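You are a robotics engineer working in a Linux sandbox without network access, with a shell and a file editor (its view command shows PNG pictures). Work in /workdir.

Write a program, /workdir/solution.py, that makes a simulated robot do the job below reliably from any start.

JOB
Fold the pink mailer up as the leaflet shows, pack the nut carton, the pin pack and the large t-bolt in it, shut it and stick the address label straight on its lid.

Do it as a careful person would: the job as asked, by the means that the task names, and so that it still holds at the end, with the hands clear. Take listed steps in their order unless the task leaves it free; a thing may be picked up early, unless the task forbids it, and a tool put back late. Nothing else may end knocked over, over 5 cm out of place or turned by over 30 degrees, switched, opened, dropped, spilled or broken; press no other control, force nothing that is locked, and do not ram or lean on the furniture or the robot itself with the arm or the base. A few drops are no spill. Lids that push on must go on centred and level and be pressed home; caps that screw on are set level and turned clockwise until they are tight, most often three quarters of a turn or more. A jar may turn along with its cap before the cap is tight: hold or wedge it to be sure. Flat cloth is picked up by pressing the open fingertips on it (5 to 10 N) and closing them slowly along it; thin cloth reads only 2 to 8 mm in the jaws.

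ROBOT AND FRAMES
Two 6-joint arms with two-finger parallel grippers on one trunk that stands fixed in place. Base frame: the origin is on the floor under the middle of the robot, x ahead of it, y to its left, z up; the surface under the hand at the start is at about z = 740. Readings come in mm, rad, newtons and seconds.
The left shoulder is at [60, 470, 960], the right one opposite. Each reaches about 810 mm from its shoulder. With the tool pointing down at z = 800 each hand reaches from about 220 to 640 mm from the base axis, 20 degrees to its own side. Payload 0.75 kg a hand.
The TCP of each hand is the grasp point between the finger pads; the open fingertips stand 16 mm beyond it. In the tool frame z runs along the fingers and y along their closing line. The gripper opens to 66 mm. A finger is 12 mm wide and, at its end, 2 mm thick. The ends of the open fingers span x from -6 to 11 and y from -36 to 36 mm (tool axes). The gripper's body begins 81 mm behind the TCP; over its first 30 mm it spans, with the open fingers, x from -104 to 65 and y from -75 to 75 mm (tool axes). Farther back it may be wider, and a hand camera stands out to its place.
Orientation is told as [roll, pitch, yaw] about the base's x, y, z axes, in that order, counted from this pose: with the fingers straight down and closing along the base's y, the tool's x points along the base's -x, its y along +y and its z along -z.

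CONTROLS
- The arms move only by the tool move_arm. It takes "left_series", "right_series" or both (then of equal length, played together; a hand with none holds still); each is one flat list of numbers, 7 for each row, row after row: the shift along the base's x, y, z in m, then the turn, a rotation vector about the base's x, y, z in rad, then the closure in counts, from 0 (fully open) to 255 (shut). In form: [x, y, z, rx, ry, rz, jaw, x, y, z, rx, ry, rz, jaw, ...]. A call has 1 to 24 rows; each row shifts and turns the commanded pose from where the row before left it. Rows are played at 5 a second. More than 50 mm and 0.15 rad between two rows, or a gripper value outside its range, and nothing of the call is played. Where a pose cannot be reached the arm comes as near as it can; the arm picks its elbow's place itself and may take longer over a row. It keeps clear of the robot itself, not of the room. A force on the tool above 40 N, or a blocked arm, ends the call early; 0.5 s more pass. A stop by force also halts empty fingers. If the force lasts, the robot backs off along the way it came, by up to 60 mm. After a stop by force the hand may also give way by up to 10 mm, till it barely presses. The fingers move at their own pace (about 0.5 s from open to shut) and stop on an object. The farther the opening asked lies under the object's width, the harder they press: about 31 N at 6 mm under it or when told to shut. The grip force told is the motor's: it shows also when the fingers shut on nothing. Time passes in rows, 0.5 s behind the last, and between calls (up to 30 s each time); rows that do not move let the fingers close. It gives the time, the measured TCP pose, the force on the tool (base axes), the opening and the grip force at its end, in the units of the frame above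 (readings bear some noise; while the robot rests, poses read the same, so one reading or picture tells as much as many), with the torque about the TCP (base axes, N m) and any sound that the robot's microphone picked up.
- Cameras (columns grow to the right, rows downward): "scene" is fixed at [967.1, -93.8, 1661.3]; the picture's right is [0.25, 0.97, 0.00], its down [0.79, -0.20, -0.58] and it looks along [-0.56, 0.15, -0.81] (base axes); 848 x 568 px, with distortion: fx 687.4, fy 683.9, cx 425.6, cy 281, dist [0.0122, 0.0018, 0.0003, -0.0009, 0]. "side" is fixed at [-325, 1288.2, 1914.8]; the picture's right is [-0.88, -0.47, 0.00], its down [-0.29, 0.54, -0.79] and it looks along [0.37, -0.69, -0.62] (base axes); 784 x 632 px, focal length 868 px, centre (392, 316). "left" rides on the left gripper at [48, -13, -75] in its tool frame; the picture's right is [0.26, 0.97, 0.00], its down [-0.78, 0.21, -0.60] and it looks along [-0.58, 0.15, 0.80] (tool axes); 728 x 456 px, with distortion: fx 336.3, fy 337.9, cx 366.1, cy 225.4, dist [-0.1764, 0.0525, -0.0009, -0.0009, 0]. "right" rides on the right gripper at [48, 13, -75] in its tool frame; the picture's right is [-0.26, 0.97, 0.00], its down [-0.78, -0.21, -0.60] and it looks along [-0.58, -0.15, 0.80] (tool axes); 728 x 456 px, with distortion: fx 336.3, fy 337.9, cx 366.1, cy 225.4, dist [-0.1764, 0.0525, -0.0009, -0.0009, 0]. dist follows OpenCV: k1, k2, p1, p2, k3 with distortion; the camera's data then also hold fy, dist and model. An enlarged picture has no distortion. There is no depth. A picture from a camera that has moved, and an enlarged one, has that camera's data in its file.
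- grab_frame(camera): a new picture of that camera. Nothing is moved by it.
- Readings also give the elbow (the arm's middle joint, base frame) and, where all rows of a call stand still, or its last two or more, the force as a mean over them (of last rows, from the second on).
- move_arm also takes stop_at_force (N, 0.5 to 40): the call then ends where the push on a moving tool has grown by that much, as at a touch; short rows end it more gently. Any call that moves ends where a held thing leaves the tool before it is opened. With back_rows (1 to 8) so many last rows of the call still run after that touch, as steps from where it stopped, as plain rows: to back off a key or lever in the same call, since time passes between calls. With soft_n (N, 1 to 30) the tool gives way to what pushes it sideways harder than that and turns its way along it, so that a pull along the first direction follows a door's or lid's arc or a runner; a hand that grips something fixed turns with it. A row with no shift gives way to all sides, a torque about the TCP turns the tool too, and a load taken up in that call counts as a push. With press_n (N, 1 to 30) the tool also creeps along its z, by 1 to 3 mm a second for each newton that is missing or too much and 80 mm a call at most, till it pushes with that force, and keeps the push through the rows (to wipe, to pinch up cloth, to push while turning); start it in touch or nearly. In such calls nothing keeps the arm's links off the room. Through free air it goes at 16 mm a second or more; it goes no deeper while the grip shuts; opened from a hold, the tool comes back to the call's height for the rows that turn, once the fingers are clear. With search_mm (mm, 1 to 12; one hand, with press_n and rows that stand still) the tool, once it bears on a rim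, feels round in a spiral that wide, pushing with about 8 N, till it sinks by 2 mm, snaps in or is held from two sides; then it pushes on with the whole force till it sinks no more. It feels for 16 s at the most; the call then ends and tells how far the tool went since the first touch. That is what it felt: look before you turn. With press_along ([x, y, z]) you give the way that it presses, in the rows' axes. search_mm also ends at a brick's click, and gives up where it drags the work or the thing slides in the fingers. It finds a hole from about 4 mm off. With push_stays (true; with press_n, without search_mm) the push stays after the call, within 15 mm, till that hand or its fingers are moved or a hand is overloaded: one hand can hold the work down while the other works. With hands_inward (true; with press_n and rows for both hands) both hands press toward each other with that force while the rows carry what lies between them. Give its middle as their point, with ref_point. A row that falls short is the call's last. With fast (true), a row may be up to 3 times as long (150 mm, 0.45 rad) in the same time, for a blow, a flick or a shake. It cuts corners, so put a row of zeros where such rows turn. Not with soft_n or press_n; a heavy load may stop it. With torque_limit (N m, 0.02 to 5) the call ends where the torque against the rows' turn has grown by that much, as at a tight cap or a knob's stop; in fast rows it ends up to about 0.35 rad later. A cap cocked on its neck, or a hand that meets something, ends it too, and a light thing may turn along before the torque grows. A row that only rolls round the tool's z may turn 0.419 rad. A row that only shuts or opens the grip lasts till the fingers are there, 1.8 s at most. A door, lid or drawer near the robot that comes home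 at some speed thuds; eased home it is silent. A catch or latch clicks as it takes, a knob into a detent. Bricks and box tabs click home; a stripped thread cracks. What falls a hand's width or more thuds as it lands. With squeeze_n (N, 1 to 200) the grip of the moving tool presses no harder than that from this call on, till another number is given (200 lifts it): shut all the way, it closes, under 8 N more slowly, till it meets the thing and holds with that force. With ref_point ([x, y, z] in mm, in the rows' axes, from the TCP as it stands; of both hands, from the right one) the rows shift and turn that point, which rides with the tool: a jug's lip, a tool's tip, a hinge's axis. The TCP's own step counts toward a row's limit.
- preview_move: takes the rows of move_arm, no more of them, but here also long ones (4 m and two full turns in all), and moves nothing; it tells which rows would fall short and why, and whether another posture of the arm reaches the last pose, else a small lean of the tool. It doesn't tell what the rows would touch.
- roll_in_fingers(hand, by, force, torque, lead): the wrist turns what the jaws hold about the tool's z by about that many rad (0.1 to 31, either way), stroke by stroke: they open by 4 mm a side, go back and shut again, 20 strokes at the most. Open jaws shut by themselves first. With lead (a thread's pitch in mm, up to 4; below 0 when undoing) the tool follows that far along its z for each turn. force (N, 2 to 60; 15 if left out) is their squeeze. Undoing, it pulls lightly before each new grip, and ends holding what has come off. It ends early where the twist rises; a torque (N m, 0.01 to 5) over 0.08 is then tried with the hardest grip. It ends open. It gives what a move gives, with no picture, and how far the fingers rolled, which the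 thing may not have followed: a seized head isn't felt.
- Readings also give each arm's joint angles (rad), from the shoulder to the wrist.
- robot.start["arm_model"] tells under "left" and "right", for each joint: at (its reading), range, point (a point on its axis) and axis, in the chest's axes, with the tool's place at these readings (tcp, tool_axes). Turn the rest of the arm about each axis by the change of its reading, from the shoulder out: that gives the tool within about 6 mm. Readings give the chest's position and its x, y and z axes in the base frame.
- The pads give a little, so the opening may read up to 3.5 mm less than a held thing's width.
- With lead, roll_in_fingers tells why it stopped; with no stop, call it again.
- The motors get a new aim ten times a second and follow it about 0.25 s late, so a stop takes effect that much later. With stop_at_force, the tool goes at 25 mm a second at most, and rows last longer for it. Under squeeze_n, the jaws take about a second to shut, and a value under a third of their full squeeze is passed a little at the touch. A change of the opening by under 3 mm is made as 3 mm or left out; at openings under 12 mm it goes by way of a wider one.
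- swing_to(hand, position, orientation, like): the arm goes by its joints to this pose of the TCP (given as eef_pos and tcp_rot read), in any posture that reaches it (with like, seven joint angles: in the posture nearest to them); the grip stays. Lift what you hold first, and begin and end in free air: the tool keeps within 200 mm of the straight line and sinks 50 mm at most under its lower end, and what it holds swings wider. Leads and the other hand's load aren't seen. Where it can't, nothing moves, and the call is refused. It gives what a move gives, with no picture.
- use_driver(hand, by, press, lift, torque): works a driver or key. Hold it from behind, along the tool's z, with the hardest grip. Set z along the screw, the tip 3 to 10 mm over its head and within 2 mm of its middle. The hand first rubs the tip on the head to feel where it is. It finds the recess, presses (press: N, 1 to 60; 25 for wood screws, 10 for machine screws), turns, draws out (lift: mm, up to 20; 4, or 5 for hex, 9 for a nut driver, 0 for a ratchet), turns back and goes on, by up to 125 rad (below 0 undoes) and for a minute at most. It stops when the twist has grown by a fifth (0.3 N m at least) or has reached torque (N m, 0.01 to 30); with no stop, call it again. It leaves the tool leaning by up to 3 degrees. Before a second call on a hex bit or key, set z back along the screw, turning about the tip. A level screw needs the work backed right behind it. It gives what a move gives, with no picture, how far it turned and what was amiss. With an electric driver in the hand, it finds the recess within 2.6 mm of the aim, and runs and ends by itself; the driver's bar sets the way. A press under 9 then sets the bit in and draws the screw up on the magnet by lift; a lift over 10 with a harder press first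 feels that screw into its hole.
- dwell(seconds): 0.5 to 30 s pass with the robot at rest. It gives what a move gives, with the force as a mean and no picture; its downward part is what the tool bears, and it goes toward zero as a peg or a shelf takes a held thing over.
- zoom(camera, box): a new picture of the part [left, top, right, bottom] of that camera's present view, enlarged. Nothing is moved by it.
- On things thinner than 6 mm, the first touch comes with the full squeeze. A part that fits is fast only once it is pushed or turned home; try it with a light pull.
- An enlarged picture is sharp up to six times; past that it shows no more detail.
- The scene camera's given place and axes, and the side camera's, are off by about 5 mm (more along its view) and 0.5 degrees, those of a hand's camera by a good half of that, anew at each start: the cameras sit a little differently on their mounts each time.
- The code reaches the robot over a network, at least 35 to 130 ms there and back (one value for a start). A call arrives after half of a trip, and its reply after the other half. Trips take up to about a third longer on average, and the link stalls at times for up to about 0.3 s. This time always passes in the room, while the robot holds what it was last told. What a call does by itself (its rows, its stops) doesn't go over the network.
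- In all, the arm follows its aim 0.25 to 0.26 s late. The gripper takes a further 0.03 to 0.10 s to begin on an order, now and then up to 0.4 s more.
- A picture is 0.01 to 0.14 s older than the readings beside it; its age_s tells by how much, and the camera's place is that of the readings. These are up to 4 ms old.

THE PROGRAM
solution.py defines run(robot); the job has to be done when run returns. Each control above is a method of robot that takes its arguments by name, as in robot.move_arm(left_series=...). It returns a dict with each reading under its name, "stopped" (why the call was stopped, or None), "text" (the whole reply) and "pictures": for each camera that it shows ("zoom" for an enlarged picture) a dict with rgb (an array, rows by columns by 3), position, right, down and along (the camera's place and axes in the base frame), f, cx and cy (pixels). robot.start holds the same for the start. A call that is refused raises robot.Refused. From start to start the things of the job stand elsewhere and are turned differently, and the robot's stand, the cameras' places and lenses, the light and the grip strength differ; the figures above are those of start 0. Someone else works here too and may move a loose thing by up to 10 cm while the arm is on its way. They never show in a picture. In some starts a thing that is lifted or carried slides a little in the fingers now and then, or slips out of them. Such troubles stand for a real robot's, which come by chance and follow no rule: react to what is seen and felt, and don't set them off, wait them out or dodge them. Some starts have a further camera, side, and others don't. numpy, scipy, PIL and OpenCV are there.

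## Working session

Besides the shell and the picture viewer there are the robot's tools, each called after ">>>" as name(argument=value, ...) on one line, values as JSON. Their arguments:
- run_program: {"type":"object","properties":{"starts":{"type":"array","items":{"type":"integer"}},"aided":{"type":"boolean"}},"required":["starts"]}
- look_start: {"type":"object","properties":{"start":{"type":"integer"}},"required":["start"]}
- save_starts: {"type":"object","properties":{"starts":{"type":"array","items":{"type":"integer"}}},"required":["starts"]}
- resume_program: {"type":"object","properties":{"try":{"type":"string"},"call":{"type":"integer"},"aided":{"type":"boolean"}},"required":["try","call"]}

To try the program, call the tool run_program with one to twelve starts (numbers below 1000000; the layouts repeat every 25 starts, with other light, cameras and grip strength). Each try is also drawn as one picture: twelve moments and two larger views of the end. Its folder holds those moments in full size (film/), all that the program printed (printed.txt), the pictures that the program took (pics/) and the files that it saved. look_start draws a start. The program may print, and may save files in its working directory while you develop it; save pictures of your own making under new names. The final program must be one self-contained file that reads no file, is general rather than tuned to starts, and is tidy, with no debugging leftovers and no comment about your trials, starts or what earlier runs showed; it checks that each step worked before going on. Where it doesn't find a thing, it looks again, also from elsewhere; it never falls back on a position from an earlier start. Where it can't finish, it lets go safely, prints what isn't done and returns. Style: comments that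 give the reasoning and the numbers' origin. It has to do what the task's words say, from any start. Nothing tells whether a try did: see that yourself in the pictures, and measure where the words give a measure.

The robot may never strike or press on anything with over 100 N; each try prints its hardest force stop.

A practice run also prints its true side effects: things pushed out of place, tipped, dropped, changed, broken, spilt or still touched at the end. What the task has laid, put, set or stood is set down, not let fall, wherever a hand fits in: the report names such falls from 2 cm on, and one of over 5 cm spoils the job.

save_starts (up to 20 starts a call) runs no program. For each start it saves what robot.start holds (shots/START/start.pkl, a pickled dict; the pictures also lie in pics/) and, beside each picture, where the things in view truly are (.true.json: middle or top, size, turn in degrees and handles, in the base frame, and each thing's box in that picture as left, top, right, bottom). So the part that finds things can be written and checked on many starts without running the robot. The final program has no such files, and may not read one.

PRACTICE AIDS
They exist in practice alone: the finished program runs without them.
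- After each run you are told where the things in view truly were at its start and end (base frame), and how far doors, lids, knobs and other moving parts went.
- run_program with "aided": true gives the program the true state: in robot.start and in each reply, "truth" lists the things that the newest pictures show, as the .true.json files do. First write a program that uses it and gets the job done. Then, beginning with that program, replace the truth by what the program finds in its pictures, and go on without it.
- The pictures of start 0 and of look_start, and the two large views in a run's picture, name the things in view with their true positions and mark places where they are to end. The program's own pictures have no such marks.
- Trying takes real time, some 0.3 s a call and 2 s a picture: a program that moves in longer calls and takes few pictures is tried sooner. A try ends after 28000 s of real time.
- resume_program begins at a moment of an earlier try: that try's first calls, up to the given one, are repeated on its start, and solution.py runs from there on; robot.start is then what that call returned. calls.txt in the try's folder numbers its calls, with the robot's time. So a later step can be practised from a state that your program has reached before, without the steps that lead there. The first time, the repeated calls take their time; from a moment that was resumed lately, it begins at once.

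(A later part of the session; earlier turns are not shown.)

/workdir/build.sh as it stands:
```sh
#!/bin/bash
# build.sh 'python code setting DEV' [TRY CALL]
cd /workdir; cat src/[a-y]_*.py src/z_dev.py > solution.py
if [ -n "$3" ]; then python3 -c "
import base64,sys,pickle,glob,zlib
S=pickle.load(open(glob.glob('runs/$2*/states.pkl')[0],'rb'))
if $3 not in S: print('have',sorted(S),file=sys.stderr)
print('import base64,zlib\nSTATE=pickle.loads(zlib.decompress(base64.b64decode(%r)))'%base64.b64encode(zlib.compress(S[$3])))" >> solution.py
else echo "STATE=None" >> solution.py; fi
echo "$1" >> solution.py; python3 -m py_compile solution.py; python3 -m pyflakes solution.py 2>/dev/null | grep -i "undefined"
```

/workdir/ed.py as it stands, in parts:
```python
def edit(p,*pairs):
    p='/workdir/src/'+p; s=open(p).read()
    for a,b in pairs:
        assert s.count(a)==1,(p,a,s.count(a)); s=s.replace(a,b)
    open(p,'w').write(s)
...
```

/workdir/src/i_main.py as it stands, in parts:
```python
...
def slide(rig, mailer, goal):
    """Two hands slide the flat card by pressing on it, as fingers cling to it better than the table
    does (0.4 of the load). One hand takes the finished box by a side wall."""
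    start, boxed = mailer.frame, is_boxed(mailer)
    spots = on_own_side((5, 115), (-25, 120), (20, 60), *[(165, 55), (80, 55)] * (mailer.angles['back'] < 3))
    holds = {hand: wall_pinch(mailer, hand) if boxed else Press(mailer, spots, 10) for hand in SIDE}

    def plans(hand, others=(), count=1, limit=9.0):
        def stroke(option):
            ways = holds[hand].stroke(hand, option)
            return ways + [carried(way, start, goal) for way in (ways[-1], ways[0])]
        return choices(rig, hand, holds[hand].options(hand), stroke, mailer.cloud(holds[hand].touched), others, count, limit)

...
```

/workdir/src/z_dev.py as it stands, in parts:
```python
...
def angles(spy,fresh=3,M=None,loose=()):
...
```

```bash
cd /workdir && cat src/f_fold.py
```

```text
# ---------------------------------------------------------------------------------------------
# Folding.
# ---------------------------------------------------------------------------------------------
def leaning_axes(lean, closing):
    """Tool axes with the hand's body leaning over by the level vector `lean` (its length in rad)."""
    return tool_axes(-turn(np.cross(UP, lean)) @ UP, closing)


def axes_across(closing, sideways, flip):
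    """Tool axes for fingers that close exactly along `closing` and point as far down as that lets
    them, then swung by `sideways` about that line. flip (+1 or -1) is one of the two ways round."""
    closing = unit(closing)
    level = unit(np.cross(UP, closing))
    return tool_axes(np.cross(level, closing) * np.cos(sideways) - level * np.sin(sideways), flip * closing)


def finger_way(point, axes, finger, opening, order=None, push=(0, 0, 0)):
    """The waypoint that sets the lower corner of one fingertip (+1 or -1 along the tool's y) at a point."""
    corner = axes[:, 1] * finger * opening / 2 - axes[:, 0] * 5.5 * np.clip(axes[2, 0] / 0.05, -1, 1)
    return Way(point - corner, axes, jaw_for(opening if order is None else order), push, np.cross(corner, push))


def pair_way(first, second, sideways, flip, order=None, push=(0, 0, 0)):
    """The waypoint that sets the two fingertips at two points."""
    opening = np.linalg.norm(first - second)
    return Way((first + second) / 2, axes_across(first - second, sideways, flip),
               jaw_for(opening if order is None else order), push)


def backed_off(way, by):
    return Way(way.tip + by * UP, way.axes, way.jaw)


def swings(most, step=0.2):
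    """Options (cost, (sideways, flip)) for axes_across; upright is cheapest."""
    return [(s * s, (s, flip)) for s in np.arange(-most, most + 0.01, step) for flip in (1, -1)]


def on_own_side(*spots):
    return {hand: [(u, v * s) for u, v in spots] for hand, s in SIDE.items()}


class Press:
    """Holds the mailer by pressing shut fingertips on the flat card, at one of the spots (u, v) that
    are given for the hand that holds."""

    def __init__(self, mailer, spots, force=20):
        self.mailer, self.spots, self.force, self.touched = mailer, spots, force, []

    def options(self, hand):
        return [(0.15 * i + 0.6 * lean ** 2 + 0.2 * bearing ** 2, (spot, lean, bearing, yaw))
                for i, spot in enumerate(self.spots[hand]) for lean in (0.15, 0.35, 0.55, 0.75)
                for bearing in (-0.9, -0.45, 0, 0.45, 0.9) for yaw in np.arange(8) * np.pi / 4]

    def stroke(self, hand, option):
        spot, lean, bearing, yaw = option
        point = self.mailer.frame(*spot, CARD)
        toward = about_z(bearing) @ unit((shoulder(hand) - point) * (1, 1, 0))
        way = finger_way(point, leaning_axes(lean * toward, about_z(yaw) @ toward), 0, 0)
        return [backed_off(way, 40), way]

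    def take(self, rig, hand, way):
        rig.move({hand: backed_off(way, 6)}, step=15)
        rig.settle([hand], 2.5, 1)
        rig.move({hand: [way, Way(push=-self.force * UP)]}, step=4, free=False, rest=1)

    def release(self, rig, hand):
        way = rig[hand].goal
        rig.move({hand: [Way(), backed_off(way, 8)]}, step=4, free=False)
        rig.move({hand: backed_off(way, 40)})


class Pinch:
    """Holds the mailer by pinching a standing panel at one of the spots (u, v) and pressing it down."""
    force = 12

    def __init__(self, mailer, name, spots, opening=30, touched=(), centre=None):
        self.mailer, self.name, self.spots, self.opening = mailer, name, spots, opening
        self.touched, self.centre = [name, *touched], centre

    def options(self, hand):
        return [(0.15 * i + 0.6 * cost, (spot, swing)) for i, spot in enumerate(self.spots) for cost, swing in swings(0.8, 0.1)]

    def stroke(self, hand, option):
        spot, swing = option
        normal = self.mailer.placing(self.name)[0][:, 2]
        way = Way(self.mailer.point(self.name, flat(spot)), axes_across(normal, *swing), jaw_for(self.opening))
        return [backed_off(way, by) for by in (55, 36, 18, 0)]

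    def take(self, rig, hand, way):
        rig.move({hand: way}, step=12, squeeze_n=30)
        rig.settle([hand], 1.5, 2)
        rig.move({hand: [Way(jaw=SHUT)] * 5}, free=False)
        bear(rig, hand, way.tip if self.centre is None else self.centre, self.force)

    def release(self, rig, hand):
        let_go(rig, hand, self.opening)


def with_holder(rig, hands, mailer, name, options, stroke, hold, angles, touched=()):
    """Plans a stroke of one of the hands that takes a panel through the given angles, sets the other
    hand on the mailer and brings the first to the stroke's start. Gives that hand and its option."""
    card, rest = mailer.cloud(), mailer.cloud([*family(name), *hold.touched, *touched])
    swept = np.vstack([mailer.bent({name: a}).cloud(hold.touched) for a in angles])

    def partner(holder, poses, limit):
        return choose(rig, holder, hold.options(holder), lambda o: hold.stroke(holder, o), swept, poses, limit=limit)

    hand, work, grip = best_pair(rig, hands, lambda h: choices(rig, h, options, stroke, rest, count=8), partner, name)
    holder = other_hand(hand)
    if min(p.gap_to_arm(posed_now(rig[hand])) for p in grip.poses) < 30:
        go_home(rig, hand, card)
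    travel(rig, holder, grip.poses[0].q, grip.poses[0].way.jaw, card)
    hold.take(rig, holder, grip.poses[-1].way)
    travel(rig, hand, work.poses[0].q, work.poses[0].way.jaw, card)
    return hand, work.option


class Crease:
    """Places in the plane across a crease that lies on the table, at a distance `along` it."""

    def __init__(self, mailer, name, along=0.0):
        _, point, out, _ = PANELS[name]
        self.out = mailer.frame.way(*out, 0)
        self.line = np.cross(UP, self.out)
        self.origin = mailer.frame(flat(point)) + along * self.line

    def ray(self, angle):
        return self.out * np.cos(rad(angle)) + UP * np.sin(rad(angle))

    def at(self, angle, radius):
        return self.origin + radius * self.ray(angle)


def pinch_lift(rig, mailer, name, length, places, behind, end, squeeze):
    """Raises a panel that lies flat. One finger presses the card down just behind the crease, the
    other closes on the cut edge, and the hand rolls over the first with the edge stuck to the second."""
    press = 1.8 * squeeze * -UP

    def ways(option):
        along, (sideways, flip) = option
        crease = Crease(mailer, name, along)
        pivot = crease.at(0, -behind) + CARD / 2 * UP

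        def way(tilt, opening, order=None, push=(0, 0, 0)):
            return finger_way(pivot, axes_across(crease.ray(tilt), sideways, flip), -flip, opening, order, push)

        # The outer finger stands a card's thickness lower, and bears 4 N.
        tilt, order = -np.degrees(CARD / 66), length + behind - 15
        rest, standing, closed = way(tilt, 66), way(tilt, 66, 66, press), way(tilt, length + behind, order, press)
        for w in standing, closed:
            w.push, w.twist = w.push - 4 * UP, w.twist + np.cross(33 * crease.out, -4 * UP)
        lift = []
        for angle in np.r_[0, 2, np.arange(5, end + 1, 5)]:
            edge = crease.at(angle, length) - pivot
            tilt, span = np.degrees(np.arctan2(edge[2], edge @ crease.out)) - 0.7, np.linalg.norm(edge)
            lift.append(way(tilt, span, order, press))
        release = [way(tilt, span + 4, None, press)] * 3 + [way(tilt, span + 4), backed_off(way(tilt, span + 4), 12)]
        return [backed_off(rest, 45), backed_off(rest, 5)], [rest, standing], [closed] * 5, lift, release

    def stroke(option):
        land, down, _, lift, release = ways(option)
        return [land[0], down[0], lift[len(lift) // 2], release[-1]]

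    options = [(0.1 * i + cost, (along, swing)) for i, along in enumerate(places) for cost, swing in swings(0.6)]
    card = mailer.cloud()
    hand, plan = best_hand(rig, SIDE, options, stroke, mailer.cloud(leave_out=[name]), name)
    go_home(rig, other_hand(hand), card)
    land, down, close, lift, release = ways(plan.option)
    travel(rig, hand, plan.poses[0].q, OPEN, card)
    rig.move({hand: land[1]}, step=12, squeeze_n=squeeze)
    rig.settle([hand])
    rig.move({hand: down}, step=3, free=False, rest=1)
    rig.move({hand: close}, free=False)
    rig.move({hand: lift}, step=4, free=False, rest=5)
    rig.move({hand: release}, step=6, free=False)
    rig.move({hand: backed_off(release[-1], 60)})


def sweep(rig, mailer, name, places, hold, path, angles, turn_at, seconds):
    """Pushes a raised panel over with the inner face of the trailing finger. path(crease) gives
    (place of that fingertip, opening, lean of the hand, push)."""
    def ways(option):
        along, (sideways, flip) = option
        crease = Crease(mailer, name, along)
        return [finger_way(point, axes_across(crease.ray(-lean), sideways, flip), flip, opening, push=push)
                for point, opening, lean, push in path(crease)]

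    def stroke(option):
        way = ways(option)
        return [backed_off(way[0], 45), *way[::3], backed_off(way[-1], 30)]

    options = [(0.1 * i + 2 * cost, (along, swing)) for i, along in enumerate(places) for cost, swing in swings(0.6)]
    hand, option = with_holder(rig, SIDE, mailer, name, options, stroke, hold, angles)
    way = ways(option)
    rig.move({hand: way[0]}, step=12)
    rig.settle([hand], 1.5, 2)
    rig.move({hand: way[1:turn_at]}, step=12, free=False)
    if seconds:
        rig.wait(seconds)
    rig.move({hand: way[turn_at:]}, step=16, free=False)
    rig.move({hand: backed_off(way[-1], 45)})
    hold.release(rig, other_hand(hand))


def fold_over(rig, mailer, name, length, places, spots, end, seconds, inset=12):
    """Folds a raised panel right over, since a crease keeps only about half of its bend."""
    start = mailer.angles[name]
    depth = min(inset, length * np.sin(rad(start)) - 3)

    def path(crease):
        yield crease.at(start, length) - depth * UP + 7 * crease.out, 66, 10, np.zeros(3)
        for a in np.linspace(start, 90, 9):
            yield (crease.at(a, length) - np.interp(a, (start, 70), (depth, inset)) * UP, np.interp(a, (50, 90), (66, 30)),
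                   np.interp(a, (50, 90), (10, 3)), -np.interp(a, (30, 70), (4, 1)) * crease.out)
        for a in np.linspace(100, end, 8):
            yield (crease.at(a, length - inset) + np.interp(a, (120, 180), (0, CARD * 1.5)) * UP, 24, 3,
                   np.interp(a, (160, 178), (length / 25, 4)) * crease.ray(a + 90))
        for a in np.linspace(end, 75, 6):
            yield crease.at(a, length - inset) + CARD * 1.5 * UP, np.interp(a, (75, 110), (36, 24)), 3, np.zeros(3)

    sweep(rig, mailer, name, places, Press(mailer, spots), path, np.linspace(start, end, 5), 18, seconds)


def fold_front(rig, mailer):
    """Beyond 143 degrees its ears would meet the side walls. Held there, it comes back to about 85."""
    fold_over(rig, mailer, 'front', 58.3, (-35, 35, -55, 55, -70, 70), on_own_side((22, 20), (22, 50)), 143, 8)


def fold_back_ear(rig, side, mailer):
    # A side wall holds down only the ear next to it.
    spots = on_own_side((80, 20), (30, 20), (30, 50))
    spots[side] += on_own_side((30, 110), (-30, 125))[side]
    fold_over(rig, mailer, side + ' back ear', 49, (0,), spots, 178, 0.5, inset=10)


def fold_front_ear(rig, hand, mailer):
    """One finger stays outside the standing front wall while the other swings round the corner and
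    pinches the ear against the wall's inside."""
    s, name = SIDE[hand], hand + ' front ear'
    mailer = mailer.bent({'front': 82})

    def place(inward, beyond):
        return mailer.point('front', (-53.5 - 31, s * (83.7 + beyond), CARD / 2 + inward))

    behind = 40 * np.sin(rad(min(mailer.angles[name], 0))) - 23
    pairs = [((behind, 30), (-22, -32)), ((0, 30), (-20, -28)), ((18, 22), (-16, -26)), ((28, 6), (-12, -26)),
             ((27, -11), (-7, -26)), ((17, -23), (-3, -26)), ((8, -26), (-1, -26))]

    def ways(option):
        lean, flip = option
        level = [pair_way(place(*a), place(*b), 0, flip) for a, b in pairs]
        return [Way(w.tip, turn(np.cross(UP, lean * mailer.frame.way(0, s, 0))) @ w.axes, w.jaw) for w in level]

    def stroke(option):
        way = ways(option)
        return [backed_off(way[0], 45), *way[::2], backed_off(way[-1], 45)]

    hold = Pinch(mailer.bent({'front': 80}), 'front', [(-98, -v * s) for v in (50, 66)], 24)
    options = [(lean + 4 * lean ** 2, (lean, flip)) for lean in (0, 0.1, 0.2, 0.3, 0.4) for flip in (1, -1)]
    way = ways(with_holder(rig, [hand], mailer, name, options, stroke, hold, (0, 90))[1])
    rig.move({hand: way[0]}, step=15, squeeze_n=20)
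    rig.move({hand: way[1:] + [Way(jaw=SHUT)] * 5}, step=14, free=False)
    rig.move({hand: way[-1:1:-1]}, step=16, free=False)
    rig.move({hand: backed_off(way[2], 45)})
    hold.release(rig, other_hand(hand))


def ear_way(mailer, hand, angle, lean, flip, jaw=SHUT):
    """The waypoint for a grip on a back ear with the back wall at an angle; lean is toward the front."""
    name = hand + ' back ear'
    point = mailer.bent({'back': angle}).point(name, flat((53.5 + 40, SIDE[hand] * (83.7 + 22))))
    return Way(point, axes_across(mailer.frame.way(0, 1, 0), rad(lean), flip), jaw)


def raise_back(rig, hand, mailer, keep=False):
    """Takes the back wall up by its ear, till it stays half up or, with `keep`, till the hand holds it
    upright. The hand has to turn with the wall and cannot turn a whole right angle, so it takes the
    wall part of the way, lets it set and grips anew."""
    def ways(option):
        first, last, flip = option
        start = mailer.angles['back']
        return [ear_way(mailer, hand, start + by, first + by, flip) for by in np.linspace(0, last - first, 9)]

    def stroke(option):
        way = ways(option)
        return [Way(way[0].tip - 55 * way[0].axes[:, 2], way[0].axes, jaw_for(26)), *way[::2]]

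    hold, holder = Press(mailer, on_own_side((-10, 110), (-10, 30), (-25, 130))), other_hand(hand)
    for stage in range(6):
        rest = 89 - mailer.angles['back']
        spans = {min(span, rest) for span in (64, 52, 42)}
        options = [(0.05 * (max(spans) - span) + (span < rest) + 0.02 * abs(50 - last), (last - span, last, flip))
                   for span in spans for last in (54, 44, 34) for flip in (1, -1) if last - span > -15]
        if stage == 0:
            option = with_holder(rig, [hand], mailer, 'back', options, stroke, hold, (90 - rest, 60, 90))[1]
        else:
            _, plan = best_hand(rig, [hand], options, stroke, mailer.cloud(family('back')), 'back', [posed_now(rig[holder])])
            travel(rig, hand, plan.poses[0].q, plan.poses[0].way.jaw, mailer.cloud())
            option = plan.option
        way, span = ways(option), option[1] - option[0]
        rig.move({hand: Way(way[0].tip, way[0].axes, jaw_for(26))}, step=14, squeeze_n=40)
        rig.settle([hand], 1.2, 2)
        rig.move({hand: [Way(jaw=SHUT)] * 5}, free=False)
        rig.move({hand: way[1:]}, step=14, free=False)
        if keep and span > rest - 0.1:
            bear(rig, hand, mailer.frame(45, 40 * SIDE[hand], 0), 10)
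            hold.release(rig, holder)
            return mailer.bent({'back': 89})
        # A crease takes its set in some seconds. Led back, the wall does not snap out of the fingers.
        rig.wait(6)
        kept = 0.52 * (89 - rest + span)
        back = ear_way(mailer, hand, kept + 8, option[1] - 0.92 * kept + 8, option[2])
        rig.move({hand: [w for w, a in zip(way, np.linspace(89 - rest, 89 - rest + span, 9)) if a > kept + 8][::-1] + [back]},
                 step=14, free=False)
        let_go(rig, hand, away=-55 * back.axes[:, 2])
        mailer = survey(rig, mailer.bent({'back': kept}), {'back': (0, 75)}, [hand])
        # Below some 35 degrees the lid would tip the blank over backward.
        if not keep and mailer.angles['back'] > 39:
            return hold.release(rig, holder)
    raise Trouble('the back wall does not stay up')


def form_box(rig, hand, mailer):
    """One hand holds the back wall up while the other rolls its side in and then holds that."""
    other = other_hand(hand)
    mailer = survey(rig, raise_back(rig, hand, mailer, keep=True), {}, [other])
    roll_side(rig, other, mailer)
    let_go(rig, hand)
    mailer = survey(rig, mailer.bent(finished_side(other)), {}, [hand])
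    roll_side(rig, hand, mailer)
    for each in SIDE:
        let_go(rig, each)


def finished_side(side):
    return dict.fromkeys(['front', 'back'] + [f'{side} {part}' for part in ('front ear', 'back ear', 'outer', 'top', 'inner')], 90)


def bear(rig, hand, point, force):
    """Makes a hand that grips the mailer press it on the table, with the load centred at the point."""
    push = -force * UP
    rig.move({hand: Way(push=push, twist=np.cross(point - rig[hand].goal.tip, push))}, free=False, rest=2)


def roll_side(rig, hand, mailer):
    """Stands a side up and rolls its inner wall in over the ears. The other hand holds the mailer."""
    crease = Crease(mailer, hand + ' outer', 18 * SIDE[hand])
    start = mailer.angles[hand + ' top'] + mailer.angles[hand + ' inner']

    def on_inner(outer, fold, length):
        return (crease.at(outer, 57.5) + 5 * crease.ray(outer + np.clip(fold - 30, 0, 90)) + length * crease.ray(outer + fold)
                + CARD / 2 * crease.ray(outer + fold - 90))

    def ways(option):
        sideways, flip = option

        def way(finger, point, opening, lean, order=None, push=(0, 0, 0)):
            return finger_way(point, axes_across(crease.ray(-lean), sideways, flip), finger * flip, opening, order, push)

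        lift = [way(1, on_inner(0, start, 57) - min(12, 57 * np.sin(rad(start)) - 3) * UP + 7 * crease.out, 66, 10)]
        lift += [way(1, on_inner(32 * t, start + (50 - start) * t, 57) - 13 * UP, 66, 10, push=-(3 - 2 * t) * crease.out)
                 for t in np.linspace(0, 1, 9)]
        grip = [way(1, on_inner(32, 50, 44), opening, 8) for opening in (44, 22, CARD)] + [Way(jaw=SHUT)] * 4
        stand = [way(1, on_inner(a, np.interp(a, (32, 90), (50, 3)), 43), CARD, np.interp(a, (32, 90), (8, 0)), 0)
                 for a in np.linspace(38, 90, 8)]
        leave = [way(1, on_inner(90, 3, 43) + 12 * crease.out, 24, 0), way(1, on_inner(70, 8, 43) + 5 * UP, 40, 4),
                 way(1, on_inner(52, 8, 55) + 5 * crease.out, 40, 8), way(1, on_inner(52, 8, 57) + 32 * UP + 15 * crease.out, 40, 10),
                 way(-1, on_inner(52, 8, 57) + 25 * UP + 22 * crease.out, 40, 10), way(-1, on_inner(52, 8, 45) + 25 * crease.out, 40, 10)]
        roll = [way(-1, on_inner(*at), 40, lean) for *at, lean in
                ((60, 15, 22, 12), (75, 20, 15, 15), (88, 28, 13, 18), (90, 40, 15, 20), (90, 55, 19, 20), (90, 70, 23, 20))]
        for fold in np.linspace(85, 178, 10):
            point, lean = on_inner(90, fold, np.interp(fold, (85, 125, 178), (27, 36, 42))), np.interp(fold, (110, 170), (20, 2))
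            gap = CARD / 2 + np.interp(fold, (85, 110), (6, 0))
            roll.append(way(-1, point, ((crease.origin - point) @ crease.out + gap) / np.cos(rad(lean)), lean))
        return lift, grip, stand, leave, roll

    def stroke(option):
        lift, _, stand, leave, roll = ways(option)
        return [backed_off(lift[0], 60), lift[0], lift[-1], stand[-1], leave[-1], *roll[3::2]]

    card = mailer.cloud(family(hand + ' outer') + [hand + ' front ear', hand + ' back ear'])
    _, plan = best_hand(rig, [hand], swings(0.4, 0.1), stroke, card, hand + ' wall', [posed_now(rig[other_hand(hand)])], 12)
    lift, grip, stand, leave, roll = ways(plan.option)
    travel(rig, hand, plan.poses[0].q, OPEN, mailer.cloud())
    rig.move({hand: lift[0]}, step=12, squeeze_n=10)
    rig.settle([hand], 1.5, 2)
    rig.move({hand: lift[1:] + grip}, step=12, free=False)
    rig.move({hand: stand}, step=12, free=False)
    rig.wait(6)
    rig.move({hand: leave}, step=20, free=False, squeeze_n=40)
    clicks = rig.clicks
    rig.move({hand: roll}, step=10, free=False)
    snap_tabs(rig, hand, mailer, plan.option, clicks)


def snap_tabs(rig, hand, mailer, swing, clicks):
    """Pinches the double wall and lets the fingers slide down it. The outer wall stands on the base,
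    so only the inner one is dragged along, till its two tabs click into their slots."""
    s = SIDE[hand]
    axes = axes_across(mailer.frame.way(0, s, 0), *swing)
    high, low = (mailer.frame(-18, 83 * s, z) for z in (21, 11))
    rig.move({hand: [Way(jaw=SHUT)] * 5}, free=False)
    for squeeze in (12, 17, 10, 20):
        rig.move({hand: [Way(high, axes, jaw_for(10))] + [Way(jaw=SHUT)] * 7}, step=6, free=False, squeeze_n=squeeze)
        rig.move({hand: [Way(push=-1.2 * squeeze * UP), Way(low, push=-1.2 * squeeze * UP)]}, step=2, free=False, rest=2)
        if rig.clicks - clicks >= 2:
            rig.move({hand: [Way(push=-10 * UP)] * 3}, free=False, squeeze_n=30)
            return bear(rig, hand, mailer.frame(-10, 55 * s, 0), 10)
        rig.move({hand: [Way()] * 2 + [Way(jaw=jaw_for(10))] * 4}, free=False)
    raise Trouble(f'the tabs of the {hand} wall do not click in')


def let_go(rig, hand, opening=26, away=55 * UP):
    way = rig[hand].goal
    rig.move({hand: [Way(), Way(), Way(jaw=jaw_for(opening))]}, free=False, rest=3)
    rig.move({hand: Way(way.tip + away)}, step=15)
```

```bash
cd /workdir && cat runs/051_start1/log.txt; cat ed.py; cat src/g_pack.py src/h_label.py
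```

```text
calibrated [3. 3. 3. 1. 2. 3. 3. 3. 4. 2. 2. 4. 2. 2.] [ 387.9 -167.8  740. ] -18.4
  38 located board [474.1 218.  740. ] 79 ([470.0, 222.0, 749.0], -100.0, 0)
  46 located label [ 386.5 -475.5  740. ] 28 ([389.0, -475.0, 815.0], 29.0, 0)
  52   88s seen (387.7 -167.0 -18.3) true (387 -165 -18) t0 sh [0.89, 0.95]
  PLACE [380. -50.] 0
     plan mailer l ([5.0, 115.0, 0.35, 0.0, 5.5], 0.1) ([5.0, -115.0, 0.15, 0.9, 3.93], 0.2)
  71  143s seen (385.5 -111.4 -9.8) true (384 -108 -9) t0 sh [0.91, 0.93]
     plan mailer l ([5.0, 115.0, 0.15, 0.0, 4.71], 0.0) ([5.0, -115.0, 0.15, 0.0, 3.93], 0.1)
  90  177s seen (382.2 -51.4 -1.4) true (380 -48 -1) t0 sh [0.92, 0.92]
  90 == lift the left inner 1
     plan left inner l ([0.0, 0.4, 1.0], 1.4)
 105  207s seen (367.3 -40.7 -2.2) true (365 -38 -2) t0 li=15/17 sh [0.92, 0.91]
 105 == lift the right inner 1
     plan right inner r ([0.0, 0.0, -1.0], 0.0)
 120  237s seen (368.5 -37.2 -2.2) true (366 -35 -2) t0 ri=17/18 sh [0.92, 0.91]
 120 == lift the front 1
     plan front l ([-40.0, 0.0, -1.0], 0.0)
 134  263s seen (369.0 -37.7 -2.1) true (367 -35 -2) t0 front=8/? sh [0.91, 0.91]
 134 == fold the front 1
     plan front l ([-35.0, -0.2, 1.0], 0.2) ([22.0, -50.0, 0.55, 0.9, 3.93], 0.5)
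 155  335s seen (368.7 -38.1 -2.6) true (367 -36 -2) t0 front=85/? lfe=0/0 rfe=0/0 sh [0.94, 0.95]
 155 == lift the left back ear 1
     plan left back ear l ([0.0, 0.6, 1.0], 0.4)
 167  361s seen (369.4 -38.8 -2.7) true (367 -37 -2) t0 lbe=15/? sh [0.94, 0.96]
 167 == fold the left back ear 1
     plan left back ear l ([0.0, 0.2, 1.0], 0.4) ([30.0, -50.0, 0.75, 0.45, 3.93], 1.5)
 186  409s seen (369.9 -38.6 -3.1) true (368 -36 -2) t0 lbe=99/? sh [0.94, 0.95]
 186 == lift the right back ear 1
     plan right back ear r ([0.0, 0.0, -1.0], 0.0)
 201  438s seen (370.6 -38.1 -3.3) true (369 -35 -3) t0 rbe=13/? sh [0.94, 0.94]
 201 == fold the right back ear 1
     plan right back ear r ([0.0, 0.2, -1.0], 0.1) ([30.0, 50.0, 0.55, 0.45, 2.36], 0.9)
 220  485s seen (370.7 -36.9 -3.3) true (369 -34 -3) t0 rbe=98/? sh [0.94, 0.94]
 220 == raise the back 1
     plan back r ([-10, 54, -1], 1.3) ([-10.0, 110.0, 0.15, 0.0, 3.14], 0.1)
 238  527s seen (373.0 -36.0 -2.2) true (370 -34 -2) t0 back=28/28 lbe=99/94 sh [0.94]
     plan back r ([-6.65, 54.0, 1.0], 1.0)
 251  559s seen (374.1 -36.4 -1.5) true (372 -34 -1) t0 back=43/43 lbe=99/94 sh [0.91]
 257  566s seen (373.8 -36.3 -1.6) true (372 -34 -1) t0 back=43/? lbe=99/94 sh [0.9, 0.93]
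  PLACE [380. -50.] 0
def edit(p,*pairs):
    p='/workdir/src/'+p; s=open(p).read()
    for a,b in pairs:
        assert s.count(a)==1,(p,a,s.count(a)); s=s.replace(a,b)
    open(p,'w').write(s)
def between(p,a,b,new):
    """replace from a up to (not including) b; b None = to the end"""
    p='/workdir/src/'+p; s=open(p).read(); i=s.index(a); j=len(s) if b is None else s.index(b,i)
    open(p,'w').write(s[:i]+new+s[j:])


# ---------------------------------------------------------------------------------------------
# Packing and shutting.
# ---------------------------------------------------------------------------------------------
def seen_again(rig, hand, thing, frame):
    """The frame of a thing that should lie just under a hand. It may have been moved meanwhile."""
    if not rig.real:
        return frame
    seen, share = refine(thing, [view_from(rig, hand)], frame)
    rig.check(share > 0.25 and np.linalg.norm(seen.origin - frame.origin) < 9 and abs(seen.yaw - frame.yaw) < 0.2,
              f'the {thing.name} is not where it should be')
    return seen


def pack(rig, mailer, item):
    """Takes an item from where it lies into the box."""
    lies = locate(rig, mailer, item, 'left') if rig.real else rig.room.frames.get(item)
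    if lies and not in_box(mailer, lies.origin):
        room = rig.room.without(item)
        try:
            rig.room = room.without(BOARD)
            carry(rig, mailer, item, lies)
        finally:
            rig.room = room.having(item, lies)
    rig.room = rig.room.without(item)


def carry(rig, mailer, item, lies):
    def grip(frame, swing, opening):
        axes = axes_across(frame.way(0, 1, 0), *swing)
        return Way(frame(item.balance, 0, 3 + 5.5 * abs(axes[2, 0])), axes, jaw_for(item.waist + opening))

    def goal(spin):
        return Frame(*mailer.frame(2, item.place, 0)[:2], mailer.frame.yaw + spin, TABLE + CARD)

    def stroke(option):
        take, put = grip(lies, option[0], 22), grip(goal(option[1]), option[0], 6)
        return [backed_off(take, 45), take, backed_off(take, 65), backed_off(put, 80), backed_off(put, 40), put]

    def check_grip():
        rig.check(-5 < arm.opening - item.waist < 3, f'the {item.name} is not in the fingers')

    card = mailer.cloud()
    hand, plan = best_hand(rig, SIDE, [(cost, (swing, spin)) for cost, swing in swings(0.6, 0.1) for spin in (0, np.pi)],
                           stroke, card, item.name)
    arm, (swing, spin) = rig[hand], plan.option
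    go_home(rig, other_hand(hand), card)
    travel(rig, hand, plan.poses[0].q, plan.poses[0].way.jaw, card)
    lies = seen_again(rig, hand, item, lies)
    take, put = grip(lies, swing, 22), grip(goal(spin), swing, 6)
    rig.move({hand: backed_off(take, 20)}, step=15, squeeze_n=item.squeeze)
    rig.settle([hand], 1.2, 2)
    rig.move({hand: [take] + [Way(jaw=SHUT)] * 8}, step=8, free=False)
    check_grip()
    arm.load = (lies(item.rims) - take.tip) @ take.axes
    rig.move({hand: [Way(take.tip + by * UP) for by in (10, 65)]}, step=14)
    check_grip()
    travel(rig, hand, plan.poses[3].q, card=card)
    rig.settle([hand], 1.5, 2)
    check_grip()
    rig.move({hand: Way(put.tip + 8 * UP)}, step=14)
    rig.settle([hand], 1.5, 1)
    rig.move({hand: [Way(put.tip - 0.5 * UP)] * 2 + [Way(jaw=put.jaw)] * 6}, step=3, free=False)
    arm.load = NO_LOAD
    rig.move({hand: backed_off(put, 80)}, step=14)
    seen_again(rig, hand, item, goal(spin))


class LidPinch(Pinch):
    """Holds the upright lid from the side, across the crease of a wing."""
    force = 6

    def __init__(self, mailer, side):
        super().__init__(mailer, 'lid', [(u, 58 * SIDE[side]) for u in (172, 160)], 36, [side + ' wing', 'back'])
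        self.outward = mailer.frame.way(0, SIDE[side], 0)

    def options(self, hand):
        return [(0.15 * i + (abs(lean) - 1.1) ** 2, (spot, (lean, flip))) for i, spot in enumerate(self.spots)
                for lean in (-1.5, -1.3, -1.1, -0.9, 0.9, 1.1, 1.3, 1.5) for flip in (1, -1)]

    def stroke(self, hand, option):
        way = super().stroke(hand, option)[-1]
        return [Way(way.tip + by * self.outward, way.axes, way.jaw) for by in (85, 55, 25, 0)]

    def release(self, rig, hand):
        let_go(rig, hand, self.opening, 85 * self.outward)


def wall_pinch(mailer, side):
    """A hold on a finished side wall."""
    s = SIDE[side]
    return Pinch(mailer, side + ' outer', [(u, s * (85.5 + 32)) for u in (-25, -10, -35)], 26,
                 [side + part for part in (' top', ' inner', ' front ear', ' back ear')], mailer.frame(-10, 55 * s, 0))


def fold_on_lid(rig, hand, mailer, name, places, radius, hold, end, seconds):
    """Folds the flap or a wing of the upright lid. Both fingers start behind it; the front one takes
    it round, and the back one stays behind the lid to squeeze against."""
    _, point, out, _ = PANELS[name]
    axes = mailer.placing('lid')[0]
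    outward, inward, start = axes @ vec(*out, 0), axes[:, 2], mailer.angles[name]

    def ways(option):
        place, swing, flip = option
        origin = mailer.point('lid', flat(place))
        tool = tool_axes(-turn(swing * inward) @ outward, flip * inward)

        def way(angle, clear=0.0):
            ray, back = (outward * np.cos(rad(a)) + inward * np.sin(rad(a)) for a in (angle, angle - 90))
            tip = origin + radius * ray + (np.interp(angle, (60, 120), (2.5, CARD / 2)) + clear) * back
            opening = max((tip - origin) @ inward, 0) + np.interp(angle, (90, 130, 175), (20, 4, CARD / 2))
            return Way(tip - inward * opening / 2, tool, jaw_for(opening))

        near, left = way(start, 10), way(0.5 * end, 12)
        enter = [Way(near.tip + 45 * outward, tool, near.jaw), near]
        leave = [way(a, 2) for a in np.linspace(end, 0.6 * end, 4)] + [left, Way(left.tip + 40 * outward, tool, left.jaw)]
        return enter, [way(a) for a in np.linspace(start, end, 13)], leave

    def stroke(option):
        enter, fold, leave = ways(option)
        return [enter[0], *fold[::3], leave[-1]]

    options = [(0.15 * i + swing ** 2, (place, swing, flip)) for i, place in enumerate(places)
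               for swing in np.arange(-0.8, 0.81, 0.2) for flip in (1, -1)]
    enter, fold, leave = ways(with_holder(rig, [hand], mailer, name, options, stroke, hold, (0, 90), ['lid'])[1])
    rig.move({hand: enter[1]}, step=15, squeeze_n=15)
    rig.settle([hand], 2, 1)
    rig.move({hand: fold + [Way()] * int(2 + 5 * seconds)}, step=12, free=False)
    rig.move({hand: leave}, step=16, free=False)
    hold.release(rig, other_hand(hand))


def on_lid(mailer, angle, reach, v):
    """A point on the outside of the lid. A push on the lid leans the back wall in by a degree."""
    return mailer.bent({'back': 91, 'lid': angle}).point('lid', (111.5 + reach, v, 0))


def lid_options():
    return [(abs(v) / 40 + 2 * cost, (v, swing)) for v in (-15, 0, 15) for cost, swing in swings(0.6)]


def lower_lid(rig, mailer):
    """Pushes the lid down so far that it stays half shut, with its wings in the box."""
    def ways(option):
        v, swing = option
        axes = axes_across(mailer.frame.way(1, 0, 0), *swing)
        # Sliding down the lid, the fingers also press the box on the table, which keeps it in place.
        return [finger_way(on_lid(mailer, a, np.interp(a, (0, 45), (90, 68)), v) + mailer.frame.way(3, 0, 0), axes, 0, 0)
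                for a in np.linspace(mailer.angles['lid'] - 8, 74, 10)]

    def stroke(option):
        way = ways(option)
        return [backed_off(way[0], 50), *way[::3], backed_off(way[-1], 80)]

    hand, plan = best_hand(rig, SIDE, lid_options(), stroke, (), 'lid')
    way = ways(plan.option)
    go_home(rig, other_hand(hand), mailer.cloud())
    travel(rig, hand, plan.poses[0].q, SHUT, mailer.cloud())
    rig.move({hand: way[0]}, step=15)
    rig.move({hand: way[1:] + [Way()] * 20}, step=10, free=False)
    rig.move({hand: backed_off(way[-1], 80)}, step=15)


class Backstop:
    """Shut fingertips behind the back wall, which keep the box from sliding away."""
    touched = ['back', 'lid']

    def __init__(self, mailer):
        self.mailer = mailer

    def options(self, hand):
        return [(abs(v) / 100 + (lean - 0.6) ** 2 + (back - 0.3) ** 2, (v, lean, back, roll)) for v in (0, 15)
                for lean in (0.4, 0.7, 1.0) for back in (-0.1, 0.1, 0.3) for roll in np.arange(4) * np.pi / 2]

    def stroke(self, hand, option):
        v, lean, back, roll = option
        s, frame = SIDE[hand], self.mailer.frame
        body = frame.way(np.sin(back), s * np.cos(back) * np.sin(lean), np.cos(back) * np.cos(lean))
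        axes = tool_axes(-body, frame.way(1, 0, 0)) @ about_z(roll)
        way = Way(frame(68, s * v, 49), axes, SHUT)
        # It is the flank of the fingers that meets the wall's upper edge.
        way.tip -= frame.way(hand_gap(way, frame([(53.5, s * (v + by), 58) for by in range(0, 70, 3)])), 0, 0)
        return [Way(way.tip + frame.way(*by), axes, SHUT) for by in ((15, 0, 45), (12, 0, 0), (0, 0, 0))]

    def take(self, rig, hand, way):
        rig.move({hand: Way(way.tip + self.mailer.frame.way(7, 0, 0))}, step=15)
        rig.settle([hand], 1.5, 1)
        rig.move({hand: way}, step=4, rest=1)

    def release(self, rig, hand):
        rig.move({hand: [Way(rig[hand].goal.tip + self.mailer.frame.way(15, 0, up)) for up in (0, 45)]}, step=15)


def shut_lid(rig, mailer):
    """The back finger lowers the lid while the front one bends the flap in till it is past the front wall."""
    lid, flap = mailer.angles['lid'], mailer.angles['flap']

    def ways(option):
        v, (sideways, flip) = option

        def pressing(angle, reach, tilt, opening=66, push=0):
            closing = mailer.frame.way(np.cos(rad(tilt)), 0, np.sin(rad(tilt)))
            return finger_way(on_lid(mailer, angle, reach, v), axes_across(closing, sideways, flip), flip, opening,
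                              push=-push * UP)

        def tucking(angle, bend, reach, radius):
            bent = mailer.bent({'back': 91, 'lid': angle, 'flap': bend})
            push = np.interp(bend, (flap, 110), (0, 3)) * bent.placing('flap')[0][:, 2]
            return pair_way(on_lid(mailer, angle, reach, v), bent.point('flap', (215.5 + radius, v, 0)), sideways, flip, push=push)

        high = min(lid + 2, 50)
        tuck = [tucking(*at) for at in ((lid, flap - 8, 78, 35), (high, 85, 76, 38), (high, 105, 73, 38), (high + 4, 124, 70, 37),
                                        (60, 124, 70, 35), (68, 116, 69, 30))]
        press = [pressing(69, 71, 15, 56), pressing(77, 78, 8), pressing(84, 86, 3), pressing(89, 90, 2),
                 pressing(89, 90, 2, push=8)]
        return tuck, press

    def stroke(option):
        tuck, press = ways(option)
        return [backed_off(tuck[0], 45), *tuck[::3], press[-1], backed_off(press[-1], 40)]

    hold = Backstop(mailer)
    hand, option = with_holder(rig, SIDE, mailer, 'lid', lid_options(), stroke, hold, (lid, 90), list(PANELS)[1:])
    tuck, press = ways(option)
    rig.move({hand: backed_off(tuck[0], 8)}, step=15, squeeze_n=8)
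    rig.settle([hand], 1.5, 2)
    rig.move({hand: tuck}, step=10, free=False)
    rig.move({hand: press}, step=8, free=False)
    rig.wait(5)
    rig.move({hand: backed_off(press[-2], 40)}, step=8)
    hold.release(rig, other_hand(hand))


# ---------------------------------------------------------------------------------------------
# The label. Its frame lies at the middle of the free end, with x toward the feeder.
# ---------------------------------------------------------------------------------------------
LABEL_LENGTH, LABEL_WIDTH, LABEL_LEVEL, GRIP_DEPTH = 80.0, 60.0, 815.0, 10.0


def label_axes(frame, pitch, swing):
    return axes_across(frame.way(np.sin(pitch), 0, np.cos(pitch)), *swing)


def lower_finger_way(frame, pitch, swing, x, z, opening, order=None):
    """The waypoint that has the tip of the finger under the label at x and z of the frame."""
    axes = label_axes(frame, pitch, swing)
    return Way(frame(x, 0, z) + swing[1] * axes[:, 1] * opening / 2, axes, jaw_for(opening if order is None else order))


def taking_ways(label, pitch, swing):
    """The lower finger lifts the free end till it lies along the finger; then the upper one closes."""
    into, across = vec(np.cos(pitch), -np.sin(pitch)), vec(np.sin(pitch), np.cos(pitch))

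    def way(edge, opening=50):
        return lower_finger_way(label, pitch, swing, *(edge + GRIP_DEPTH * into), opening)

    arc = [20 * vec(1 - np.cos(a), np.sin(a)) for a in np.linspace(0, 0.8 * pitch, 6)]
    come = [way(vec(-10, 50)), way(vec(-10, 0)), way(-3 * across)]
    close = [way(arc[-1], opening) for opening in (36, 22, 10, 0)] + [Way(jaw=SHUT)] * 5
    peel = [way(arc[-1] + by, 0) for by in ((5, 12), (18, 38), (30, 62), (26, 105))]
    return come, [way(edge) for edge in arc], close, peel


def label_place(mailer):
    """Where the label is to lie on the lid: 22 mm right of the middle, as the leaflet shows."""
    return Frame(*mailer.frame(-LABEL_LENGTH / 2, -22, 0)[:2], mailer.frame.yaw, TABLE + 58.5)


def laying_ways(place, last, swing):
    """The far end of the label is set on the lid and the rest rolled down from there, the hand ending
    at the pitch `last`. The opened fingers then draw back from under the near end."""
    def way(slope, tilt, clear=0.0, opening=0, back=0.0):
        chord = (LABEL_LENGTH - GRIP_DEPTH) * (1 - 0.07 * (tilt - slope) ** 2 * min(slope / 0.35, 1))
        return lower_finger_way(place, tilt, swing, LABEL_LENGTH - chord * np.cos(slope) - back, chord * np.sin(slope) + clear, opening)

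    start = max(last, 0.9)
    come = [way(start + 0.05, start, clear) for clear in (50, 6)]
    lay = [way(s, np.interp(s, (0.3, start), (last, start))) for s in np.linspace(start + 0.05, 0.07, 12)]
    leave = [way(0.07, last, 0, opening) for opening in (4, 8, 12, 16, 16, 16)]
    return come, lay, leave + [way(0.07, last, clear, 16, back) for back, clear in ((6, 0), (14, 1), (22, 5), (24, 20))]


def stick_label(rig, mailer):
    hand, card, place = 'right', mailer.cloud(), label_place(mailer)
    feeder = locate(rig, mailer, FEEDER, hand) if rig.real else rig.room.frames[FEEDER]

    def taking(option):
        come, lift, close, peel = taking_ways(Frame(*feeder.origin[:2], feeder.yaw, LABEL_LEVEL), *option)
        return [come[0], come[1], lift[-1], close[3], peel[-1]]

    def laying(option):
        come, lay, leave = laying_ways(place, *option)
        return [come[0], *lay[::4], lay[-1], leave[-2], backed_off(leave[-1], 30)]

    def lay_plan(take):
        return choose(rig, hand, [(abs(last - 0.7), (last, take.option[1])) for last in np.arange(0.6, 1.3, 0.1)], laying, limit=9)

    room = rig.room
    try:
        # The fingers come close to the feeder's front, so there only its top counts.
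        rig.room = room.having(FEEDER, Frame(*feeder(16, 0, 0)[:2], feeder.yaw, TABLE - 14))
        takes = [take for flip in (1, -1) for take in choices(
            rig, hand, [(2 * (pitch - 0.7) + cost, (pitch, swing)) for pitch in np.arange(0.7, 1.41, 0.1)
                        for cost, swing in swings(0.6) if swing[1] == flip], taking, card, count=4, limit=9)]
    finally:
        rig.room = room
    plans = [(take, lay) for take, lay in zip(takes, map(lay_plan, takes)) if lay]
    if not plans:
        raise Trouble('the hands cannot get at the label')
    take, lay = min(plans, key=lambda both: both[0].cost + both[1].cost)
    rig.cost = max(rig.cost, lay.cost)
    go_home(rig, 'left', card)
    travel(rig, hand, take.poses[0].q, take.poses[0].way.jaw, card)
    come, lift, close, peel = taking_ways(Frame(*feeder.origin[:2], feeder.yaw, LABEL_LEVEL), *take.option)
    rig.move({hand: come[1]}, step=12, squeeze_n=12)
    rig.settle([hand], 1.2, 2)
    rig.move({hand: come[2:] + lift}, step=4)
    rig.move({hand: close}, step=4)
    rig.move({hand: peel}, step=6, free=False)
    rig[hand].load = np.array([(x, 0, z) for x in (-30, 0, 30) for z in (0, 35, 70)], float)
    come, down, leave = laying_ways(place, *lay.option)
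    travel(rig, hand, lay.poses[0].q, card=card)
    rig.move({hand: come[1]}, step=12)
    rig.settle([hand], 1.2, 2)
    rig.move({hand: down}, step=5)
    rig[hand].load = NO_LOAD
    rig.move({hand: leave}, step=4)
    rig.move({hand: backed_off(leave[-1], 30)})


def press_label(rig, mailer):
    """Dabs the label down all over, from the end that was laid first."""
    place = label_place(mailer)
    spots = [place(x, y * (-1) ** i, -2) for i, x in enumerate((70, 50, 30, 10)) for y in (-19, 0, 19)]

    def ways(option):
        swing, yaw = option
        return [finger_way(point, axes_across(place.way(np.cos(yaw), np.sin(yaw), 0), *swing), 0, 0) for point in spots]

    def stroke(option):
        way = ways(option)
        return [backed_off(way[0], 40), way[2], way[-1], backed_off(way[-1], 40)]

    hand, plan = best_hand(rig, SIDE, [(cost, (swing, yaw)) for cost, swing in swings(0.6) for yaw in (0, 0.8, 1.6, 2.4)],
                           stroke, (), 'label')
    go_home(rig, other_hand(hand), mailer.cloud())
    travel(rig, hand, plan.poses[0].q, SHUT, mailer.cloud())
    for way in ways(plan.option):
        rig.move({hand: [backed_off(way, 10), way, *[Way(push=-7 * UP)] * 3, Way(), backed_off(way, 10)]}, step=8, free=False)
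    rig.move({hand: plan.poses[-1].way})
```

```bash
cd /workdir && python3 - <<'E'
from ed import *
edit('i_main.py',("*[(165, 55), (80, 55)] * (mailer.angles['back'] < 3))","*([(165, 55), (80, 55)] if mailer.angles['back'] < 3 else []))"))
E
cat runs/051_start0/log.txt | tail -8; cat lib.py; cat why.py; ./build.sh ""
```

```text
 189  442s seen (366.8 2.0 -4.0) true (367 4 -4) t0 rbe=96/94 sh [0.88, 0.94]
 189 == raise the back 1
     plan back r ([-10, 54, -1], 1.3) ([-10.0, 110.0, 0.15, 0.9, 0.79], 0.3)
 208  488s seen (367.8 2.3 -3.1) true (369 4 -3) t0 back=28/28 lbe=97/94 rbe=96/90 sh [0.9]
     plan back r ([-6.54, 54.0, 1.0], 0.8)
 221  520s seen (368.8 2.3 -3.0) true (369 4 -3) t0 back=44/43 lbe=97/94 rbe=96/89 sh [0.9]
 228  532s seen (367.8 3.0 -2.9) true (369 5 -3) t0 back=44/? rbe=96/89 sh [0.86, 0.89]
  PLACE [370.  20.] -4
"""exec the sources for offline use"""
import glob,os,pickle,json
import numpy as np
for f in sorted(glob.glob('/workdir/src/[a-y]_*.py')): exec(compile(open(f).read(),f,'exec'))
np.set_printoptions(precision=1,suppress=True,linewidth=170)
def arms_of(tr,call):
    st=pickle.loads(pickle.load(open(glob.glob(f'/workdir/runs/{tr}*/states.pkl')[0],'rb'))[call]); out={}
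    for h,d in st['arms'].items():
        a=Arm.__new__(Arm); a.__dict__.update(d); w=Way(); w.__dict__.update(d['goal']); a.goal=w; out[h]=a
    return out,st
"""why.py stage layout:x,y,yaw stepindex [act]: cost parts of the best options"""
from feas import *
stage,a,k=sys.argv[1:4]; k=int(k); steps={'flat':lambda:creasing_steps()+forming_steps(),'pack':packing_steps,'shut':shutting_steps}[stage]()
s,p=a.split(':'); rig,B=rig_for(int(s)); x,y,w=eval(p); M=Mailer(Frame(x,y,rad(w))).bent({} if stage=='flat' else BOX)
if stage=='shut': rig.room=rig.room.without(*ITEMS)
for st in steps[:k]: M=M.bent(st.usual)
_c=lib.choices; N=[0]
def ch(rig,hand,options,stroke,card=(),others=(),count=1,limit=6.):
    r=_c(rig,hand,options,stroke,card,others,count,limit)
    if N[0]<int(os.environ.get('N',6)):
        N[0]+=1; b=_c(rig,hand,options,stroke,card,others,2,60)
        if not b: print(hand,'no reach',len(options))
        for c in b:
            P=c.poses; I=lambda x:np.array(x).astype(int)
            print(hand,'pair' if others else 'solo',np.round(np.hstack(c.option),2).tolist(),'%.1f'%c.cost,'q4 %.2f q2 %.2f q3 %.1f'%(min(p.q[4] for p in P),min(p.q[2] for p in P),max(abs(p.q[3]) for p in P)),'tab',int(min(p.points[36:,2].min() for p in P)-TABLE),'room',I([p.gap_to(rig.room.points) for p in P]).min(),'card',I([p.gap_to(card) for p in P]).min(),'arm',I([min([p.gap_to_arm(x) for x in others] or [50]) for p in P]).min())
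    return r
lib.choices=ch; print(steps[k].what)
r=Rehearsal(rig,M.frame)
try: steps[k].acts[int((sys.argv+[0])[4])](r,M); print('cost',r.cost)
except Trouble as e:
    import traceback; print(e,[f.name+':%d'%f.lineno for f in traceback.extract_tb(e.__traceback__)][1:])
```

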